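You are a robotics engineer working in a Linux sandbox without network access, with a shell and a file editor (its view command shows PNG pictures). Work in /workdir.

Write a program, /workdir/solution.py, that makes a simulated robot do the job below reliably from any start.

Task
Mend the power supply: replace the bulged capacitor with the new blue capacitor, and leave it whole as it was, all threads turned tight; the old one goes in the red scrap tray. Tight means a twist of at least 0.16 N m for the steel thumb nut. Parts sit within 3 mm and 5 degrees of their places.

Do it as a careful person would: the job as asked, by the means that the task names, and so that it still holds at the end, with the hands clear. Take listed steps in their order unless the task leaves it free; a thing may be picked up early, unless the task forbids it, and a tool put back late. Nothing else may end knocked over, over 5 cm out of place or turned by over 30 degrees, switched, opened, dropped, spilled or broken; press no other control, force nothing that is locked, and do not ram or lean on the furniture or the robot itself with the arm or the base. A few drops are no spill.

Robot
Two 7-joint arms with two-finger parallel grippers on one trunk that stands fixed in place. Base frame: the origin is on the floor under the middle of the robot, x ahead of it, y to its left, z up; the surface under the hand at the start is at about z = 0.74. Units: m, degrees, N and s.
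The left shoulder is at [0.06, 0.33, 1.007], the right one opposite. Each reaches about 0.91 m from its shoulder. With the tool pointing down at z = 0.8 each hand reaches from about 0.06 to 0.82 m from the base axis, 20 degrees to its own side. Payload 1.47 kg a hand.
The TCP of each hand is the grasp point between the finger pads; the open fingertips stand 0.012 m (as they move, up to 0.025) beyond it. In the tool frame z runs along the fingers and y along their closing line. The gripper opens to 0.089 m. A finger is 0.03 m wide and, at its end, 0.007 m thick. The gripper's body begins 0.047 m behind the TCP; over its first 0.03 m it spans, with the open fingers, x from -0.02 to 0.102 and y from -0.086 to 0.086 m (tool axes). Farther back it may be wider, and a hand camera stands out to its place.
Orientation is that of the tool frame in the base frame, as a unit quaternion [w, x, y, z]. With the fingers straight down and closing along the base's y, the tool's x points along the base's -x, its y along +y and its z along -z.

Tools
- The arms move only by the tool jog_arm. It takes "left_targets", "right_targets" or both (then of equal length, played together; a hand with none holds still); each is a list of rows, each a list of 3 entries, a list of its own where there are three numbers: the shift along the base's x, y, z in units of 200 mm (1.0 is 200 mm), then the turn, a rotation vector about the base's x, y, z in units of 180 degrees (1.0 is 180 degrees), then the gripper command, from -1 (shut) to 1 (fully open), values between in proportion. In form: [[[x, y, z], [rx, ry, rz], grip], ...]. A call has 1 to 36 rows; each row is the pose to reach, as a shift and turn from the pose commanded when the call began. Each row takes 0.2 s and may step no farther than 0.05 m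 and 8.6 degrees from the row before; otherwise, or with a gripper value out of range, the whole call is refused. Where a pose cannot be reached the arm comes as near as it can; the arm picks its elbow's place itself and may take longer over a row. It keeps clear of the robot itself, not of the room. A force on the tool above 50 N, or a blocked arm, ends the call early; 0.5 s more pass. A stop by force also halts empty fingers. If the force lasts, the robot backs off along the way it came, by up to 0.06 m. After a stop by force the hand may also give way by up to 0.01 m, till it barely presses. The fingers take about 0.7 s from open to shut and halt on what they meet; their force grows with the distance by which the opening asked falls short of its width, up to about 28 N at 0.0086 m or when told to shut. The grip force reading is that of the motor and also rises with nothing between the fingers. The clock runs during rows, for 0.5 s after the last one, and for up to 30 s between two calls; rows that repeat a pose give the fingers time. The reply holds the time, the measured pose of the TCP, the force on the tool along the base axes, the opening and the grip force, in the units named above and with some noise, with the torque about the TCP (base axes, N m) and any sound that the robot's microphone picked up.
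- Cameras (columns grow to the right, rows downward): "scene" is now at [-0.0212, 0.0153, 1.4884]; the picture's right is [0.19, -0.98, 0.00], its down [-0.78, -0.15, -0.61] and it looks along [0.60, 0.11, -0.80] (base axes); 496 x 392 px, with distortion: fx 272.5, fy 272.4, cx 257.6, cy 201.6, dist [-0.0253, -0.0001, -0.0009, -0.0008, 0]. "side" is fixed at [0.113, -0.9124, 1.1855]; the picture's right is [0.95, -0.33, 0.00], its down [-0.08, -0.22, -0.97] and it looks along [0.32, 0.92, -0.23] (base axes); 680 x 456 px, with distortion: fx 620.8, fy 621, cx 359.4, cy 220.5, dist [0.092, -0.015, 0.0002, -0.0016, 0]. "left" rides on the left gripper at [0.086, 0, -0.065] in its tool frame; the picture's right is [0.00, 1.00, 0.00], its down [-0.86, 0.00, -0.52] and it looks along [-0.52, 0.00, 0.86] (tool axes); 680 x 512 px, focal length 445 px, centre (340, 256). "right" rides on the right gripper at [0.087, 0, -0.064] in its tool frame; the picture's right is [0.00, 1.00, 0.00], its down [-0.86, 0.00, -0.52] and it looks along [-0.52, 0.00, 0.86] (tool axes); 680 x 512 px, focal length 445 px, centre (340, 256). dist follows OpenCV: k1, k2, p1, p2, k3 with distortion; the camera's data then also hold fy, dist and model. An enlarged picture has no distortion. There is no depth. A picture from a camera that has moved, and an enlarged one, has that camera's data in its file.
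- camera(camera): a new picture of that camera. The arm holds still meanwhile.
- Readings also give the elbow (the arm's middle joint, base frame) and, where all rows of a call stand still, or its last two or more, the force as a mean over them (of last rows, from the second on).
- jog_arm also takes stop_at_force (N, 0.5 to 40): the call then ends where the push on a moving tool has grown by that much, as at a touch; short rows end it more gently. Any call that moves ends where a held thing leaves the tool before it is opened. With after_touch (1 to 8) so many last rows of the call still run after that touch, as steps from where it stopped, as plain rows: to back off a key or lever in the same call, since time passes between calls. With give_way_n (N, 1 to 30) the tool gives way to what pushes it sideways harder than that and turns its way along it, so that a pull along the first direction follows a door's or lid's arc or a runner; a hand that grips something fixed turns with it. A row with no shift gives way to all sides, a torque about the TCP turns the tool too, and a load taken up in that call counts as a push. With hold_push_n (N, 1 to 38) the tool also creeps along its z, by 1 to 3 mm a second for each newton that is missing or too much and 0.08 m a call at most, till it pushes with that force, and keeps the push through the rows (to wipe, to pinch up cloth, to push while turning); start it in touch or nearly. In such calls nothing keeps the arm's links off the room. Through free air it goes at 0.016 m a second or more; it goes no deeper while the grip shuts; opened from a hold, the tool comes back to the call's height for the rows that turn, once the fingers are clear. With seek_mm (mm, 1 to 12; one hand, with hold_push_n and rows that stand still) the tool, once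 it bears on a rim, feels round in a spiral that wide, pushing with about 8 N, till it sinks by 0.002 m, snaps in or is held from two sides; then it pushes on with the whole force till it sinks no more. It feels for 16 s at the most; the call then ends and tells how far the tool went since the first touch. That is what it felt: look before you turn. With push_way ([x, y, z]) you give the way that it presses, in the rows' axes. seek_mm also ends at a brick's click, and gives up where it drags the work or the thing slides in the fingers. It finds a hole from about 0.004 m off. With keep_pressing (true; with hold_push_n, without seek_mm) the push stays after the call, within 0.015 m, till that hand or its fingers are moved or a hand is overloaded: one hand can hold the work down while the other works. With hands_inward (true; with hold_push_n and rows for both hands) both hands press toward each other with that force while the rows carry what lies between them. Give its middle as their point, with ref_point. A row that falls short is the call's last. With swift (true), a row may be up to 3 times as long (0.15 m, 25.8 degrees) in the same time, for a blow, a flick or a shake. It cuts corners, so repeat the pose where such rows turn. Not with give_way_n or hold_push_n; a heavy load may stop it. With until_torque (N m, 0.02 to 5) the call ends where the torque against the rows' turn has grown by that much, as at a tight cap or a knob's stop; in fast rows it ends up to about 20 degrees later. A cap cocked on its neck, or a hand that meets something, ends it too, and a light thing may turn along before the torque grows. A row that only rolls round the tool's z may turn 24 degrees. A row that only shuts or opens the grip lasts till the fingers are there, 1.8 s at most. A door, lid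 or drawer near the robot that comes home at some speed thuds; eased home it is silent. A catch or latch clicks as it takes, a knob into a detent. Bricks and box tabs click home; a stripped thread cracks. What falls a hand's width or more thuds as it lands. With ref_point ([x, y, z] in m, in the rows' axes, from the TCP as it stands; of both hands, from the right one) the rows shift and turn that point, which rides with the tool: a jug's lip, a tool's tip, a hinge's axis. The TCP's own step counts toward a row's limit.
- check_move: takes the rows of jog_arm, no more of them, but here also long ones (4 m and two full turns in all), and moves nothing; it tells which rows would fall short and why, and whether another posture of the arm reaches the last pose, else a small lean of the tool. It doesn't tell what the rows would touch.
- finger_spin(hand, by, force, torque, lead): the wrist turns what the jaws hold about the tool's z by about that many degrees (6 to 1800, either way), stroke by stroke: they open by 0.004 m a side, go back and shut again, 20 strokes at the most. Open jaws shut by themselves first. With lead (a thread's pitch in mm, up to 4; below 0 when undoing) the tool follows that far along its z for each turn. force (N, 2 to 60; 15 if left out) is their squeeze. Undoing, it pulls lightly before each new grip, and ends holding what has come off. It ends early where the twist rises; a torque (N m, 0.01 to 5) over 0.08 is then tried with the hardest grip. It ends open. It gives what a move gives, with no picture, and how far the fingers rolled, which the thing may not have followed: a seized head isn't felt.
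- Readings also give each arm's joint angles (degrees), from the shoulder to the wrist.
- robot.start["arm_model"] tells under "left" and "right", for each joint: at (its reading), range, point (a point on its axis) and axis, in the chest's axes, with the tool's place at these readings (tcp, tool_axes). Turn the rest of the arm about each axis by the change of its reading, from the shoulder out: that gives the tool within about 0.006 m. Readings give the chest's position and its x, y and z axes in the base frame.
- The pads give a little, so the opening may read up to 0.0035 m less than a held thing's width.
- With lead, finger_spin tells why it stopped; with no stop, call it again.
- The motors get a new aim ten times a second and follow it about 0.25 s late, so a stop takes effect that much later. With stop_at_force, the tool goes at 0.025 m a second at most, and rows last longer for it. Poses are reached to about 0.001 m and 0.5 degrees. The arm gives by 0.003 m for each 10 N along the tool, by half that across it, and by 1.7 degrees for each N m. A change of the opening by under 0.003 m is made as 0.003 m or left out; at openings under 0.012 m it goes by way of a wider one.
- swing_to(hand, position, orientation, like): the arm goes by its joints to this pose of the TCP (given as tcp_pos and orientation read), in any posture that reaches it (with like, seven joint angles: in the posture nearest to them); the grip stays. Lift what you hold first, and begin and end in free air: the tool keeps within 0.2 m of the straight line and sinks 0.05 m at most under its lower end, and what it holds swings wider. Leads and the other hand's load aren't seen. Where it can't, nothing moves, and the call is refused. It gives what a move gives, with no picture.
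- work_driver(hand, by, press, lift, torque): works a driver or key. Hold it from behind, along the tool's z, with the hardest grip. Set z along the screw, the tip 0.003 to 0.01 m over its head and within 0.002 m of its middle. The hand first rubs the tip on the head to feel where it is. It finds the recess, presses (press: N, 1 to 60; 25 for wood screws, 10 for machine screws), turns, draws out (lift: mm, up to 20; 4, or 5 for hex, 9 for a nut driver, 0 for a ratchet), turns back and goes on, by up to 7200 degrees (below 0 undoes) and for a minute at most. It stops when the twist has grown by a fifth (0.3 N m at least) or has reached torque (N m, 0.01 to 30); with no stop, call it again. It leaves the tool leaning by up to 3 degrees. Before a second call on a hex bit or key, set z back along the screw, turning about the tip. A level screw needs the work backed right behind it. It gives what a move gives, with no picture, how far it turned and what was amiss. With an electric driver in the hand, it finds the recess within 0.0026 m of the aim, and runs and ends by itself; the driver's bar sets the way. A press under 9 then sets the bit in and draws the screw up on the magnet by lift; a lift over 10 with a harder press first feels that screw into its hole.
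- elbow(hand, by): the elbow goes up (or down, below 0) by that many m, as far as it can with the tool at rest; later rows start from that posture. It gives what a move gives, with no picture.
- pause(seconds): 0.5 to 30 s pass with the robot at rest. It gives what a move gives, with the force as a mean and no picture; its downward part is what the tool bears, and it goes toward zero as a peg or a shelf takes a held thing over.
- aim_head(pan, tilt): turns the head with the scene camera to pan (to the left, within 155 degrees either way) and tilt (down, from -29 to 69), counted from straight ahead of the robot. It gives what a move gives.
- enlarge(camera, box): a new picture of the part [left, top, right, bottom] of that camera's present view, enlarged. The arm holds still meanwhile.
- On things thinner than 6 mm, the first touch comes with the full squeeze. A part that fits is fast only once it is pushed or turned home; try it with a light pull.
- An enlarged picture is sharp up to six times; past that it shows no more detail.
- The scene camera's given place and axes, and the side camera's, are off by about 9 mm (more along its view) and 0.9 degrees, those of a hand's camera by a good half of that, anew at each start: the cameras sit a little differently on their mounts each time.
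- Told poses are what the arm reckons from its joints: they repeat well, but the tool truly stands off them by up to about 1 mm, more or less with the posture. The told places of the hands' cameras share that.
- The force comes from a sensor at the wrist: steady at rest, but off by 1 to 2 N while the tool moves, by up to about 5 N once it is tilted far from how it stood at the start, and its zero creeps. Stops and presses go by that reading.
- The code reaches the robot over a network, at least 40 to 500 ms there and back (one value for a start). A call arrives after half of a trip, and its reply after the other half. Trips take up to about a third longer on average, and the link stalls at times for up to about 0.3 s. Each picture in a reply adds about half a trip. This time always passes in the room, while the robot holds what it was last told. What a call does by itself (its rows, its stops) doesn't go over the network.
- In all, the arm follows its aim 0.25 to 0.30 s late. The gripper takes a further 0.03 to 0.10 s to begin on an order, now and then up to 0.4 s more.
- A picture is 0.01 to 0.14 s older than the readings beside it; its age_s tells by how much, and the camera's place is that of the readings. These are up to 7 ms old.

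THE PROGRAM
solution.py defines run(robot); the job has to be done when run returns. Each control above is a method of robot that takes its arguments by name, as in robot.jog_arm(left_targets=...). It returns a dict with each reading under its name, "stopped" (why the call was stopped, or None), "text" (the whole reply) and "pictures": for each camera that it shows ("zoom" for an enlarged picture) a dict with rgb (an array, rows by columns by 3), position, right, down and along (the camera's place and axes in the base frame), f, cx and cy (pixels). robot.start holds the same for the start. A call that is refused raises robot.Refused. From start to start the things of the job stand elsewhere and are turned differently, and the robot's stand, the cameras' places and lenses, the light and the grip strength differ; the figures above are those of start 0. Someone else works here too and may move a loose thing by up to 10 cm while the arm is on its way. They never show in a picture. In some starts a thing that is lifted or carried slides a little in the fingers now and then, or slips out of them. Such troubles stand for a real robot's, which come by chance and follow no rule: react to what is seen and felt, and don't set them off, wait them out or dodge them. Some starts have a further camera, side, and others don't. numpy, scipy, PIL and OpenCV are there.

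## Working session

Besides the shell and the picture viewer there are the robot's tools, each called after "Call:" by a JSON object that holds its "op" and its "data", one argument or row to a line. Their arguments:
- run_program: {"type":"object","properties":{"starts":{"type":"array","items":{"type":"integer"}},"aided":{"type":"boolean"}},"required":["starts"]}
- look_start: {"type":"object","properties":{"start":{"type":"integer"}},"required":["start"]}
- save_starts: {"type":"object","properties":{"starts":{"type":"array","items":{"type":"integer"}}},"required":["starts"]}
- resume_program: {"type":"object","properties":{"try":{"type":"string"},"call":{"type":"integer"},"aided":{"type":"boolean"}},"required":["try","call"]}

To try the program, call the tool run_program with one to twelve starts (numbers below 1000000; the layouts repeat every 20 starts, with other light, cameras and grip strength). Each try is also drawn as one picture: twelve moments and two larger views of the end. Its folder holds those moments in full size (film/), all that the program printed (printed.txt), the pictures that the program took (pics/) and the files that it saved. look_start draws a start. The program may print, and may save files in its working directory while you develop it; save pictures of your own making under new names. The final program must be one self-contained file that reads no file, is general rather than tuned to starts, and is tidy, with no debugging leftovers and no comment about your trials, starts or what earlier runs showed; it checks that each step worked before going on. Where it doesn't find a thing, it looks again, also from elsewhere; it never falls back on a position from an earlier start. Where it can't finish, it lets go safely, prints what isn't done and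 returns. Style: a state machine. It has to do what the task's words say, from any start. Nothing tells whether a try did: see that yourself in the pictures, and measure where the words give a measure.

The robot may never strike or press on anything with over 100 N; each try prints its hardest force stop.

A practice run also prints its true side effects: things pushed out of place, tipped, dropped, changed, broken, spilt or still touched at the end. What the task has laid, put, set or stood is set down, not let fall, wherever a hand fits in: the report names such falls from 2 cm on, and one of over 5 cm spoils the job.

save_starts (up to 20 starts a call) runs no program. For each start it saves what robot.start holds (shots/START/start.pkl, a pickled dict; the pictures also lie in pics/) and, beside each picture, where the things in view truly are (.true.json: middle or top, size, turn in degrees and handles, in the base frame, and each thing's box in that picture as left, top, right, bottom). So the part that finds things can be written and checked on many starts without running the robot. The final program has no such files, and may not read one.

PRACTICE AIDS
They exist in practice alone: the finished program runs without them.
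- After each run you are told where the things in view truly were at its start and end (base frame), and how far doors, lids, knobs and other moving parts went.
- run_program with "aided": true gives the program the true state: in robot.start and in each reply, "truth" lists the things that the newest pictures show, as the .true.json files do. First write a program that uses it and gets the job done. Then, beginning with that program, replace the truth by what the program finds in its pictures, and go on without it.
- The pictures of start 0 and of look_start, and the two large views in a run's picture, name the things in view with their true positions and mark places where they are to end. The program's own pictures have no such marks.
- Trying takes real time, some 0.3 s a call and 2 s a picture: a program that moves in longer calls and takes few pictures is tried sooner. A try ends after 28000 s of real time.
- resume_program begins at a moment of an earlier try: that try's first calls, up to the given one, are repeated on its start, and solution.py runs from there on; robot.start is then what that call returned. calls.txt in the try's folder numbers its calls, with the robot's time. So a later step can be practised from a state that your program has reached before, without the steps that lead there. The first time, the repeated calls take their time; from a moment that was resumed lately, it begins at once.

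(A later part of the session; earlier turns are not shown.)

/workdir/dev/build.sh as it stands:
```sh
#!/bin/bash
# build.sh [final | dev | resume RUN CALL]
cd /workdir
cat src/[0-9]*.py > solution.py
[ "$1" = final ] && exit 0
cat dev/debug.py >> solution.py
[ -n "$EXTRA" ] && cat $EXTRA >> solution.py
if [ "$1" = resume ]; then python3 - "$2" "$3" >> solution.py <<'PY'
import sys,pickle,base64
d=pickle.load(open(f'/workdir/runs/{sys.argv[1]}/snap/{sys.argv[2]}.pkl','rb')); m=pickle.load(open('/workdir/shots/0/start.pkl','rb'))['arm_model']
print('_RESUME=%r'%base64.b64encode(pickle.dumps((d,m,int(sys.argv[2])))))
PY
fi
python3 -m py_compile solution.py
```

```bash
cd /workdir && sed -n 421,830p src/60_job.py
```

```text
        rings = [place for place in rings if bench.inland(place) > -0.02 and bench.supply.inner(place)[1] < 0.18 and place[0] > 0.25]
        pictures = []
        for place in [last.pos, *rings]:
            pictures = self.look_round(place, afresh=bool(pictures))
            for picture in pictures:
                self.keep_track(picture, 0.0)
            candidates = self.candidates(pictures, part, Pose.level(place, last.yaw))
            for merit, shape, pose in sorted(candidates, key=lambda candidate: -candidate[0]):
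                refutals = sum(np.linalg.norm(part.middle(pose) - part.middle(other)) < 0.008 for other in part.refuted)
                if refutals == 0 or merit > 0.6 + 0.1 * refutals:
                    part.shape, part.pose = shape, pose
                    return State.PLAN
        part.refuted = ()
        raise Trouble(f"the {part.name} is nowhere to be seen")

    def review(self):
        """The hand has met something unforeseen: see where the loose things lie now."""
        place, self.bump, self.bench.blocked = self.bump.pos, None, []
        for picture in self.look_round(place):
            self.keep_track(picture, 0.11)
        return State.PLAN

    # ---- states: handling loose parts

    def fetch(self):
        """Take a part from the bench, with the grip for its next step if there is room and reach for that."""
        part, bench = self.part, self.bench
        if part.pose is None:
            return State.SEARCH
        useful = striped = None
        for looks in range(5):
            if part is bench.old and bench.in_tray(part):
                return State.CHECK_TRAY
            clutter = bench.clutter(part)
            options = [] if part.astray or part.in_the_way else bench.useful_grips(part, part.pose)
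            useful = bench.best_grip(part, part.pose, options, clutter, 0.0 if useful else 0.004)
            choice = useful or bench.best_grip(part, part.pose, bench.any_grips(part, part.pose), clutter, -0.003)
            if choice is None:
                return State.MAKE_ROOM
            arm, grip = choice
            hover = part.tool_pose(part.pose, grip).moved(UP * HOVER)
            opening = part.width(part.pose, grip) + 2 * grip.play
            if looks and arm is self.arm and arm.pose.near(hover, 0.015, 12) and abs(opening - arm.opening) < 0.002:
                break
            self.use(arm)
            self.travel(hover, opening)
            picture = arm.look()
            if not self.locate(picture, part):
                return State.SEARCH
            self.keep_track(picture, 0.0)
            if part is bench.new and not part.lies(part.pose) and not (striped and striped.near(part.pose, 0.005, 5)):
                striped = part.pose = self.facing_stripe(picture, part.pose)
        else:
            raise Trouble(f"the {part.name} does not keep its place")
        self.close_on(part.pose, grip, by_touch=part.tilt(part.pose) != UPRIGHT or part.height < 0.01)
        arm.rise(0.02, 0.007)
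        part.in_the_way, part.hemmed_in_by = False, ()
        if part is bench.old:
            return State.SCRAP_OLD
        if useful and part.toppled:
            return State.TIP_OVER
        if not useful or part.tilt(part.pose) != UPRIGHT or not (part is bench.new or bench.new.fitted):
            return State.PARK
        return State.PLUG_IN if part is bench.new else State.START_NUT if part.shape is NUT else State.PUT_ON

    def make_room(self):
        """No hand can get at the part: have a neighbour moved away if that helps, else the part dragged out."""
        neighbour = None if self.part.in_the_way else self.bench.hindrance(self.part)
        if neighbour is None:
            return State.DRAG_OUT
        neighbour.in_the_way = True
        self.part.hemmed_in_by += (neighbour,)
        return State.PLAN

    def drag_out(self):
        """Slide a part that no hand can get at into the open, with the shut fingertips pressed on its top."""
        part = self.part
        if not self.locate(self.look_at(part.pose.pos, max(BENCH_Z + 0.2, part.pose.pos[2] + 0.1), afresh=True), part):
            return State.SEARCH
        choice = self.bench.best_drag(part)
        if choice is None:
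            raise Trouble(f"no hand can get at the {part.name}")
        arm, tool, shift = choice
        self.use(arm)
        self.travel(tool.moved(UP * HOVER), 0.0)
        if not arm.feel(tool.moved(-UP * 0.01), gentle=0.025) or arm.pose.pos[2] > tool.pos[2] + 0.015:
            raise Trouble(f"the fingertips did not find the top of the {part.name}")
        arm.follow([arm.aim] * 4 + line(arm.aim, arm.aim.pos + shift * (1 + part.lies(part.pose)), 0.004),
                   hold_push_n=4, push_way=(-UP).tolist())
        arm.rise(0.03, 0.01)
        part.lose(part.pose.moved(shift))
        return State.SEARCH

    def park(self):
        """Set the held part down on the bench, righted as far as its grip allows."""
        part = self.part
        tilt = part.tilt(Pose(UP, tool_axes(0, self.grip.pitch - self.grip.righting)) @ self.hold.inverse())
        spot = self.bench.parking_spot(part, self.arm, self.hold, tilt)
        part.spot = None
        if spot is None:
            raise Trouble(f"there is no room for the {part.name}")
        self.set_down(spot)
        return State.PLAN

    def tip_over(self):
        """Stand the toppled cover on a long edge, just past its balance, so that it sinks on by a quarter turn."""
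        spot = self.bench.parking_spot(self.part, self.arm, self.hold, PAST_BALANCE)
        if spot is None:
            raise Trouble(f"there is no room to right the {self.part.name}")
        self.set_down(spot)
        self.part.lose(spot)
        return State.SEARCH

    # ---- states: taking the supply apart

    def nut_on_stud(self):
        """Hover over the nut's stud; tells where the nut's top is if it shows there, else None."""
        nut, arm = self.part, self.part.arm
        self.use(arm)
        home = self.bench.home(nut)
        for end in (0, 0.6):
            self.travel(self.nut_tool(home.pos, end).moved(UP * 0.035), 2 * NUT_RADIUS + 0.012)
            picture = arm.look()
            sighting = picture.find(NUT, home, 0.012, free_height=True)
            if sighting.sure and flat_distance(sighting.pose.pos, home.pos) < 0.003:
                down = sighting.pose.pos[2] < NUT_TOP_Z + 0.0015
                return picture.fit(NUT, home).pose.pos if down else at_height(home.pos, sighting.pose.pos[2])
        return None

    def missing(self):
        """Note that the part is not in its place in the supply."""
        self.part.lose(self.bench.home(self.part))
        return State.SEARCH

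    def nut_tool(self, top, end):
        """The tool's pose on a nut at one end of a stroke (1: counter-clockwise, -1: clockwise) or in its middle."""
        nut = self.part
        return nut.tool_pose(Pose.level(top, nut.arm.easy_yaw(top) + end * self.bench.sweep(nut)), Grip(0, nut.pitch))

    def wind_to(self, top, end):
        """Open the jaws round the nut and go to an end of the stroke."""
        arm, goal = self.arm, self.nut_tool(top, end)
        arm.opening, arm.load_width, aim = 2 * NUT_RADIUS + 0.012, None, arm.aim
        angle = arm.wrist_angle(goal) - arm.wrist_angle(aim)
        angle += wrap(split_axes(goal.axes)[0] - split_axes(aim.axes)[0] - angle)
        above = aim.pos[2] > goal.pos[2] + 0.005
        arm.follow([aim] + screw(goal.at(aim.pos[2]) if above else goal, top, -angle, 20, lead=0)[::-1], swift=True)
        if above and arm.feel(goal):
            raise Trouble(f"the fingers did not get down round the {self.part.name}")

    def stroke(self, top, way):
        """The poses of a whole stroke with shut jaws (way 1: undoing, -1: tightening)."""
        self.arm.opening, self.arm.load_width = 0.0, 2 * NUT_RADIUS
        rolls = not self.part.pitch and flat_distance(self.arm.aim.pos, top) < 0.003
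        return screw(self.arm.aim, top, way * 2 * self.bench.sweep(self.part), 20 if rolls else 8.3)

    def undo_nut(self):
        nut, arm, top = self.part, self.part.arm, self.nut_on_stud()
        if top is None:
            return self.missing()
        lead = THREAD_PITCH * self.bench.sweep(nut) / 180
        nut.twist = 0.0
        for _ in range(math.ceil(12 * THREAD_PITCH / lead)):
            self.wind_to(top, -1)
            fast = self.is_fast(arm.support, self.stroke(top, 1)[1:])
            top = at_height(top, min(top[2] + lead, STUD_TIP_Z + NUT_HEIGHT - 0.002))
            if not fast:
                rise = arm.pose.pos[2] - self.nut_tool(top, 1).pos[2]
                self.take_over(Pose.level(top + UP * rise, split_axes(arm.pose.axes)[0]), Grip(0, nut.pitch))
                return State.PARK
        raise Trouble(f"the {nut.name} does not come off")

    def plate_on_studs(self):
        """Hover over the plate's place in the supply; tells its pose if it lies flat there, else None."""
        plate = self.part
        self.use(plate.arm)
        home, grip = self.bench.home(plate), self.bench.home_grip(plate)
        self.travel(plate.tool_pose(home, grip).moved(UP * HOVER), plate.width(home, grip) + 2 * grip.play)
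        sighting = self.arm.look().find(plate.shape, home, 0.008, 3, free_height=True)
        return sighting.pose.at(home.pos[2]) if sighting.sure and sighting.pose.near(home, 0.0035, 1.5) else None

    def lift_off(self):
        plate, pose = self.part, self.plate_on_studs()
        if pose is None:
            return self.missing()
        self.close_on(pose, self.bench.lifting_grip(plate))
        self.arm.rise(STUD_TIP_Z + 0.008 - pose.pos[2] + plate.height, 0.004 + plate.height / 15)
        return State.PARK

    def look_at_sockets(self, arm):
        self.use(arm)
        middle = arm.supply.at(CAP_TOP_Z)
        along = min((middle.yaw, middle.yaw + 180), key=lambda yaw: abs(wrap(yaw - arm.easy_yaw(middle.pos))))
        self.travel(arm.drawn_in(Pose(middle.pos + UP * 0.075 + 0.005 * heading(along), tool_axes(along))), JAW_OPEN)
        return arm.look()

    def find_old(self):
        bench, old = self.bench, self.bench.old
        picture = self.look_at_sockets(bench.plates[-1].arm)
        rim = circle(CAP_RADIUS - 0.0015, -0.001)
        brownness = [picture.share(BROWN, self.arm.supply @ socket, rim) - picture.share(BLUE, self.arm.supply @ socket, rim)
                     for socket in bench.sockets]
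        if np.diff(sorted(brownness))[-1] < 0.3:
            raise Trouble("no capacitor stands out as the bulged one")
        old.home = bench.new.home = bench.sockets[int(np.argmax(brownness))]
        for cap in (old, bench.new):
            bench.assign(cap)
        return State.UNPLUG

    def unplug(self):
        cap = self.part
        self.use(cap.arm)
        home, grip = self.bench.home(cap), self.bench.home_grip(cap)
        self.travel(cap.tool_pose(home, grip).moved(UP * 0.05), 2 * (CAP_RADIUS + grip.play))
        self.close_on(home, grip)
        self.arm.rise(0.025, 0.002)
        return State.SCRAP_OLD if cap is self.bench.old else State.PARK

    def scrap_old(self):
        bench, arm, old, tray = self.bench, self.arm, self.bench.old, self.bench.tray
        tilt = old.tilt(arm.pose @ self.hold.inverse())
        for looks in range(4):
            spots = [old.resting(tray.pose.pos, yaw, tilt, TRAY_FLOOR_Z) for yaw in range(0, 360, 10)]
            spots = [spot.moved(at_height(spot.axes[:, 2], 0) * CAP_LENGTH / 2) for spot in spots]
            clutter = bench.clutter(old, tray)
            costs = [arm.strain(spot @ self.hold, HOVER) + arm.way_to(spot @ self.hold)
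                     + 200 * max(0.0, 0.014 - bench.hand_gap(clutter, spot @ self.hold, arm.width + 0.014)) for spot in spots]
            if min(costs) == math.inf:
                return State.PARK
            spot = spots[int(np.argmin(costs))]
            hover = (spot @ self.hold).moved(UP * 0.045)
            if looks and flat_distance(arm.pose.pos, hover.pos) < 0.02:
                break
            self.travel(arm.drawn_in(hover))
            if not self.locate(arm.look(load=[self.hold.inner(solid) for solid in old.shape.solids]), tray):
                return State.PARK
        self.set_down(spot)
        return State.CHECK_TRAY

    def check_tray(self):
        """See whether the old capacitor is in the tray."""
        old, tray = self.bench.old, self.bench.tray
        picture = self.look_at(tray.pose.pos, BENCH_Z + 0.18)
        if not self.locate(picture, tray):
            return State.PLAN
        old.pose = old.pose or old.resting(tray.pose.pos, floor=TRAY_FLOOR_Z)
        self.scrapped = self.locate(picture, old) and self.bench.in_tray(old)
        return State.PLAN

    # ---- states: putting it together

    def line_up(self, home, rise, gap):
        """Hover by rise over the part's place, see how it sits in the fingers, and line it up by gap over its place."""
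        self.travel((home @ self.hold).moved(UP * rise))
        self.measure_hold()
        seat = home @ self.hold
        if self.arm.feel(seat.moved(UP * gap), gentle=0.002):
            raise Trouble(f"the {self.part.name} met something on its way in")
        return seat

    def plug_in(self):
        cap, arm = self.part, self.arm
        seat = self.line_up(self.bench.home(cap), 0.03, PLUG_LENGTH + 0.003)
        free = arm.support
        arm.feel(seat, gentle=0.02)
        if arm.pose.pos[2] > seat.pos[2] + PLUG_LENGTH - 0.0005:
            arm.press(10, seek_mm=4)
            arm.follow(arm.route(arm.aim, seat.at(arm.aim.pos[2])))
        for push in (20, 27, 34):
            arm.press(push, rows=10)
            self.unload(free)
            arm.reckon(arm.pose, True)
            arm.follow(arm.route(arm.aim, seat.at(arm.aim.pos[2])))
            if arm.pose.pos[2] < seat.pos[2] + 0.002 and self.is_fast(free):
                break
        else:
            raise Trouble("the new capacitor does not click home")
        cap.fitted = True
        self.let_go()
        picture = self.look_at_sockets(arm)
        home = self.bench.home(cap)
        sighting = picture.find(NEW_CAP, home, 0.006)
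        if not sighting.sure or not self.facing_stripe(picture, sighting.pose).near(home, 0.0025, 3.5):
            print("the new capacitor does not stand true in its socket")
            return State.UNPLUG
        return State.PLAN

    def put_on(self):
        plate, arm = self.part, self.arm
        home = self.bench.home(plate)
        tips = STUD_TIP_Z - home.pos[2] + (0.003 if plate.shape is COVER else plate.height)
        seat = self.line_up(home, STUD_TIP_Z + 0.012 - home.pos[2] + plate.height, tips + 0.003)
        for miss in [radius * heading(home.yaw + angle) for radius, step in ((0.0, 360), (0.001, 60), (0.002, 30))
                     for angle in range(30, 390, step)]:
            arm.feel(seat.moved(miss - UP * 0.004), gentle=0.04)
            if arm.pose.pos[2] < seat.pos[2] + 0.005:
                break
            arm.rise(seat.pos[2] + tips + 0.003 - arm.aim.pos[2])
        else:
            raise Trouble(f"the {plate.name} does not go over the studs")
        plate.fitted, arm.supply = True, arm.supply.moved(miss)
        self.let_go()
        return State.PLAN if self.plate_on_studs() else self.missing()

    def start_nut(self):
        """Set the nut on its stud and turn it until the thread has caught."""
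        nut, arm = self.part, self.arm
        top = at_height(self.bench.home(nut).pos, STUD_TIP_Z + NUT_HEIGHT)
        on_tip = Pose.level(top, arm.easy_yaw(top) + self.bench.sweep(nut) - self.grip.yaw)
        for _ in range(3):
            seat = self.line_up(on_tip, 0.014, 0.003)
            free = arm.support
            arm.feel(seat.moved(-UP * 0.008), gentle=0.012)
            if arm.pose.pos[2] > seat.pos[2] - 0.001:
                arm.press(4, seek_mm=3)
            arm.follow(self.stroke(top, -1), hold_push_n=3, push_way=(-UP).tolist())
            self.unload(free)
            if self.is_fast(free):
                nut.fitted, nut.pose = True, arm.pose @ self.hold.inverse()
                self.hold = None
                return State.TIGHTEN
        raise Trouble(f"the thread of the {nut.name} does not catch")

    def tighten(self):
        nut, arm = self.part, self.part.arm
        top = nut.pose.pos if arm is self.arm and arm.loaded else self.nut_on_stud()
        if top is None:
            return self.missing()
        top = at_height(self.bench.home(nut).pos, top[2])
        lead = THREAD_PITCH * self.bench.sweep(nut) / 180
        firm_strokes = 0
        for _ in range(math.ceil(12 * THREAD_PITCH / lead)):
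            self.wind_to(top, 1)
            slack = self.twist_about(top)
            if arm.follow(self.stroke(top, -1), until_torque=0.1):
                firm_strokes += 1
                for _ in range(16):
                    arm.follow(screw(arm.aim, top, -3.5, 3.5)[1:] * 3)
                    nut.twist = max(nut.twist, self.twist_about(top) - slack)
                    if nut.twist > WELL_TIGHT or arm.wrist_angle(arm.pose) < -self.bench.sweep(nut) - 8:
                        break
            top = at_height(top, max(top[2] - lead, NUT_TOP_Z))
            if nut.twist > WELL_TIGHT or firm_strokes == 3 and nut.twist > SURELY_TIGHT or firm_strokes == 5:
                break
        self.let_go()
        if nut.twist < SURELY_TIGHT:
            raise Trouble(f"the {nut.name} does not get tight")
        top = self.nut_on_stud()
        if top is None:
            return self.missing()
        if top[2] > NUT_TOP_Z + 0.0025:
            print(f"the {nut.name} binds before it is down")
            return State.UNDO_NUT
        return State.PLAN

    def twist_about(self, axis):
        """The counter-clockwise torque on the tool about the vertical through a point."""
        arm = self.arm
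        return float((arm.reading("wrist_torque") + np.cross(arm.pose.pos - axis, arm.reading("force")))[2])

    # ---- states: the end, and trouble

    def inspect(self):
        self.check_tray()
        if not self.scrapped or self.bench.tray.pose is None:
            return State.PLAN
        self.travel(self.arm.rest_pose, JAW_OPEN)
        print("The supply is mended: " + ", ".join(f"{nut.name} {nut.twist:.2f} N m" for nut in self.bench.nuts))
        return State.DONE

    def recover(self):
        """Get the hand free: a part that it still holds goes back on the bench."""
        arm, part = self.arm, self.part
        if self.hold and arm.loaded and not arm.feel(arm.aim.moved(UP * 0.02), force=8):
            return State.PARK
        if self.hold:
            part.lose(arm.pose @ self.hold.inverse())
            self.let_go()
            return State.SEARCH
        arm.jaws(min(max(arm.opening, arm.width + 0.012), JAW_OPEN))
        if arm.pose.pos[2] < BENCH_Z + 0.18:
            arm.rise(0.04)
        return State.PLAN

    def give_up(self):
        bench = self.bench
        try:
            if self.hold and self.arm.loaded:
                self.arm.feel(self.arm.aim.at(BENCH_Z))
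                self.let_go()
            self.hold = None
            self.arm.jaws(JAW_OPEN)
            if bench.supply:
                self.travel(self.arm.rest_pose)
        except Trouble as trouble:
            print(f"could not clear the hands: {trouble}")
        undone = [f"the {part.name} is not in its place" for part in (bench.new, *bench.plates, *bench.nuts) if not part.fitted]
        undone += [f"the {nut.name} is not known to be tight" for nut in bench.nuts if nut.twist < TIGHT]
        undone += [] if self.scrapped else ["the bulged capacitor is not in the scrap tray"]
        print("Not done: " + "; ".join(undone or ["the last check"]))
        return State.DONE


def run(robot):
    Repair(robot).run()
```

```bash
cd /workdir && awk 'length>130{print FILENAME":"FNR": "length}' src/*.py | wc -l; awk 'length>120' src/*.py | wc -l; cat dev/debug.py | head -150; python3 -m pyflakes --version 2>&1 | head -1
```

```text
21
75


# ================= dev only
import pickle, os, traceback, time as _time
np.set_printoptions(precision=4, suppress=True, linewidth=170)
_N=[0]; _P=[0]; _LOG=[]
def _dump(name,obj):
    if not os.environ.get('REPLAY'):
        with open(name,'ab') as f: pickle.dump(obj,f)
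def log(*a):
    line=' '.join(str(x) for x in a)
    if os.environ.get('REPLAY'): _print(line)
    else:
        with open('log.txt','a') as f: f.write(line+'\n')
import builtins
_print=builtins.print
def print(*a):
    log('PRINT',*a)
    if not os.environ.get('REPLAY'): _print(_N[0],*a)
_call0=Link.call
def _call(self,name,**kw):
    r=_call0(self,name,**kw); _N[0]+=1
    rec={k:v for k,v in r.items() if k!='pictures'}
    rec['pictures']={c:dict(p,rgb=None) for c,p in r.get('pictures',{}).items()}
    for p in r.get('pictures',{}).values(): p['n']=_N[0]
    _dump('rec.pkl',(name,kw,rec))
    if name=='jog_arm':
        h='left' if 'left_targets' in kw else 'right'; rows=kw[h+'_targets']; T=Pose(np.array(r[h+'_tcp_pos']),Rotation.from_quat(np.roll(r[h+'_orientation'],-1)).as_matrix()); y,l=split_axes(T.axes)
        log(f"  {_N[0]} t={r['t']:.1f} {h[0]} n={len(rows)} d={(np.array(rows[-1][0])*200).round(1)} r={np.linalg.norm(rows[-1][1])*180:.1f} {({k:v for k,v in kw.items() if 'targets' not in k and k!='push_way'}) or ''} p={T.pos} y={y:.1f} l={l[:2].round(1)} F={r[h+'_force']} Tz={r[h+'_wrist_torque'][2]} w={r[h+'_gripper_width']} g={r[h+'_gripper_force']} J7={r[h+'_joint angles'][6]:.0f} J4={r[h+'_joint angles'][3]:.0f}", ('STOP '+r['stopped'][:110]) if r.get('stopped') else '', *[l for l in r['text'].split('\n') if l.startswith('heard') or 'short' in l])
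    else: log(f"  {_N[0]} {name} {kw}")
    return r
Link.call=_call
_NAMES={id(v):k for k,v in list(globals().items()) if isinstance(v,Shape)}
_find0=Picture.find
def _find(self,shape,pose,radius,*a,**k):
    t=_time.process_time(); s=_find0(self,shape,pose,radius,*a,**k)
    _dump('fits.pkl',(self.data.get('n'),_NAMES[id(shape)],self.eye,self.axes,s.pose.pos,s.pose.axes,s.merit,s.seen))
    log(f"     fit {_NAMES[id(shape)]} pic{self.data.get('n')} r={radius:.2f} {s.pose.pos} d={((s.pose.pos-pose.pos)*1000).round(1)} yaw={s.pose.yaw:.2f} sup={s.support:.2f} seen={s.seen:.2f} tint={s.tint:.2f} {'OK' if s.sure else 'no'} {_time.process_time()-t:.1f}s")
    return s
Picture.find=_find
def _wrap(name):
    f=getattr(Repair,name)
    def g(self,*a,**k):
        if name!='plan': log(f"== {name} {self.part.name if self.part else ''} (call {_N[0]}, t={self.link.readings['t']:.0f})")
        if name=='plan' and not os.environ.get('REPLAY'):
            os.makedirs('snap',exist_ok=True); robot=self.link.robot; rd=self.link.readings
            try: pickle.dump(_freeze(self),open(f'snap/{_N[0]}.pkl','wb'))
            finally: pass
        return f(self,*a,**k)
    setattr(Repair,name,g)
def _freeze(J):
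    B=J.bench; P=lambda p:p and (p.pos,p.axes)
    return dict(arm=J.arms.index(J.arm),scrapped=J.scrapped,supply=P(B.supply),front=B.front,left=B.left,
        arms=[(a.opening,a.mount,P(a.supply)) for a in J.arms],
        parts=[(P(p.home),P(p.pose),P(p.spot),p.fitted,p.arm and J.arms.index(p.arm),p.pitch,p.twist) for p in B.parts],last=[P(p.last) for p in B.parts])
def _thaw(J,d):
    B=J.bench; P=lambda p:p and Pose(*p)
    J.arm=J.arms[d['arm']]; J.scrapped=d['scrapped']; B.supply=P(d['supply']); B.front=d['front']; B.left=d['left']
    for a,(o,m,s) in zip(J.arms,d['arms']): a.opening,a.mount,a.supply=o,m,P(s)
    for p,(h,po,sp,f,a,pi,tw) in zip(B.parts,d['parts']): p.home,p.pose,p.spot,p.fitted,p.arm,p.pitch,p.twist=P(h),P(po),P(sp),f,(None if a is None else J.arms[a]),pi,tw
    for p,l in zip(B.parts,d.get('last',[])): p.last=P(l)
for _s in State:
    if _s is not State.DONE: _wrap(_s.name.lower())
_RESUME=None
def run(robot):
    if 'arm_model' in robot.start: _dump('start.pkl',{k:v for k,v in robot.start.items() if k!='pictures'})
    try:
        if _RESUME:
            import base64
            d,model,n=pickle.loads(base64.b64decode(_RESUME)); robot.start.setdefault('arm_model',model); _N[0]=n
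            J=Repair(robot); _thaw(J,d); J.run(State.PLAN)
        else: Repair(robot).run()
    except Exception:
        print(traceback.format_exc()[-900:])
python3.13: No module named pyflakes
```

```bash
cd /workdir; cat dev/ed.py; cat dev/cover.sh
```

```text
# tiny editor: from ed import *; f('60'); rep(a,b); between(a,b,new); save()
import glob
_S={}; _cur=[None]
def f(n):
    p=glob.glob(f'/workdir/src/{n}*.py')[0] if n[0].isdigit() else '/workdir/'+n; _cur[0]=p; _S.setdefault(p,open(p).read())
def rep(a,b,count=1):
    s=_S[_cur[0]]; assert s.count(a)==count,(a,s.count(a)); _S[_cur[0]]=s.replace(a,b)
def between(a,b,new):
    s=_S[_cur[0]]; assert s.count(a)==1,(a,s.count(a)); i=s.index(a); j=s.index(b,i+len(a)) if b else len(s); _S[_cur[0]]=s[:i]+new+s[j:]
def save():
    for p,s in _S.items(): open(p,'w').write(s)
#!/bin/bash
cd /workdir; sed "s/__DIST__/$3/; s/__REC__/$4/" dev/x_cover.py > dev/x_tmp.py; EXTRA=dev/x_tmp.py dev/build.sh resume $1 $2
```

```bash
cd /workdir && awk 'length>130{print FILENAME":"FNR": "$0}' src/*.py; cat dev/x_cover.py
```

```text
src/20_arm.py:147:             path = self.route(self.aim, start, step=0.02) + line(start, turning_point.pos, 0.02) + line(turning_point, goal.pos, 0.0012)
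src/35_shapes.py:10:     body = [circle(CAP_DISC_RADIUS + 0.0015, top), circle(CAP_RADIUS, top - 0.002), circle(CAP_RADIUS, PLUG_LENGTH - CAP_LENGTH + 0.001)]
src/35_shapes.py:12:     return Shape([np.vstack(body), np.vstack(plug)], [] if colour else [circle(CAP_DISC_RADIUS, top)], colour, 360 if colour else 0)
src/45_find.py:30:     return sighting if any(hole_shows(picture, sighting.pose) for picture in pictures) else replace(sighting, shape=COVER_UPTURNED)
src/45_find.py:66:     paleness = [np.median(picture.sample(side.outer(lattice((0.0112, 0.0118), np.linspace(-0.002, 0.002, 7), (0,)))[None])[0][..., 0])
src/50_parts.py:107:         return min(self.tilts, key=lambda tilt: abs(tilt - math.degrees(math.atan2(math.hypot(*pose.axes[:2, 2]), pose.axes[2, 2]))))
src/50_parts.py:238:             return max(part.arm.strain(part.tool_pose(Pose.level(home.pos, middle + side * self.sweep(part)), Grip(0, part.pitch)), 0.03)
src/50_parts.py:351:                 if all(arm.strain(step, HOVER) < 2 and self.hand_gap(clutter, step, 0.0) > 0.002 for step in map(tool.moved, way)):
src/50_parts.py:433:             return (self.blocked + [other.surroundings(other.last, 2 * margin) for other in others if other.last and not other.pose]
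src/50_parts.py:446:             spot = self.free_spot(part, arm, hold, self.clutter(part, booked=booked + spared(share * ELBOW_ROOM)), tilt, room=room)
src/60_job.py:99:                                                       @ turn([0, -droop * np.sign(self.grip.slide), 0]) + tip for droop in droops)])
src/60_job.py:108:         way = min(ways, key=lambda way: sum(pose.pos[2] - min(start.pos[2], goal.pos[2]) + 0.02 + 9 * (abs(arm.wrist_angle(pose)) > 160)
src/60_job.py:151:             sighting = picture.find(part.lying_shape if tilt % 180 else part.shape, part.resting(around.pos, around.yaw, tilt, floor),
src/60_job.py:159:         """The best sighting of a loose part near a pose. A nut looks much the same either way up, so it gets no benefit of doubt."""
src/60_job.py:216:         tops = [(frame, math.hypot(*half[:2]) + 0.02, frame.pos[2] + half[2]) for frame, half in others.above(BENCH_Z + 0.012).boxes
src/60_job.py:220:         for (picture, other), (frame, radius, floor) in itertools.product((pictures, pictures[::-1]), [(around, 0.17, BENCH_Z), *tops]):
src/60_job.py:255:         shortfall = 0.004 + abs(pose.axes[2, 1]) * 0.01 if askew else np.clip(0.4 * part.depth, 0.002, 0.009) + max(grip.deeper, 0)
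src/60_job.py:277:             pose = pose.moved(-tool.axes[:, 1] * tool.inner(pose.pos)[1], pose.axes[:, 0] * (held * (part.shape in PLATES) - roll))
src/60_job.py:359:             cover = pictures[0].find(COVER, bench.supply @ bench.plates[0].home, 0.06, 8, reaches=(24, 12, 6, 4), free_height=True)
src/60_job.py:394:             steps = [(min(strays, key=lambda part: self.troubles[State.SEARCH, part] + self.troubles[State.FETCH, part]), True, State.FETCH)]
src/60_job.py:421:         rings = [place for place in rings if bench.inland(place) > -0.02 and bench.supply.inner(place)[1] < 0.18 and place[0] > 0.25]

# stress test: cover goes off and on; dropped at given distances from the stud line
_DIST=list(__DIST__); _RECOVER=__REC__
_travel0=Repair.travel
def _truth(J):
    t=[x for x in J.link.call('camera',camera='scene').get('truth',[]) if 'cover' in x['name'] and 'centre' in x]
    S=J.bench.supply
    return t and (S.inner(t[0]['centre']).round(3),round(wrap(t[0]['yaw']-S.yaw)),t[0]['tilt'])
class _End(BaseException): pass
def _travel(J,goal,opening=None):
    arm=J.arm; S=J.bench.supply
    if not (_DIST and J.hold and J.part is J.bench.plates[0]): return _travel0(J,goal,opening)
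    a,b=(flat_distance(p.pos,S.pos) for p in (arm.aim,goal))
    if min(a,b)>.02 or max(a,b)<.06: return _travel0(J,goal,opening)
    got=[]; arm.follow=lambda path,**k: got.append(path)
    try: _travel0(J,goal)
    except Trouble: pass
    del arm.follow
    path=got[0]; d=_DIST.pop(0); k=int(np.argmin([abs(flat_distance((p@J.hold.inverse()).pos,S.pos)-d) for p in path[:33]])); o=arm.aim; rows=[]; path=path+[path[-1]]*3
    for i,p in enumerate(path[:k+2]):
        rows.append([((p.pos-o.pos)/.2).tolist(),(turn_between(o.axes,p.axes)/180).tolist(),-1 if i<k else 2*(arm.width+.012)/JAW_OPEN-1])
    J.link.call('jog_arm',**{arm.side+'_targets':rows}); arm.opening=arm.width; arm.load_width=None; arm.reckon(arm.pose,True)
    J.link.call('pause',seconds=1); at=arm.pose@J.hold.inverse()
    _print(_N[0],'DROP at',S.inner(at.pos).round(3),round(wrap(at.yaw-S.yaw)),'->',_truth(J))
    if not _RECOVER:
        J.part.lose(at); J.let_go(); J.look_round(at.pos); _print(_truth(J)); raise _End
    raise Trouble('')
Repair.travel=_travel; Repair.MOST_TROUBLES=9; Repair.MOST_SEARCHES=1; Repair.MOST_VISITS=30
_plan0=Repair.plan
def _plan(J):
    c=J.bench.plates[0]; J.bench.new.fitted=True
    if c.fitted and not J.bump:
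        J.part=c; return State.LIFT_OFF if _DIST else State.DONE
    return _plan0(J)
Repair.plan=_plan
_run0=run
def run(robot):
    try: _run0(robot)
    except _End: pass
```

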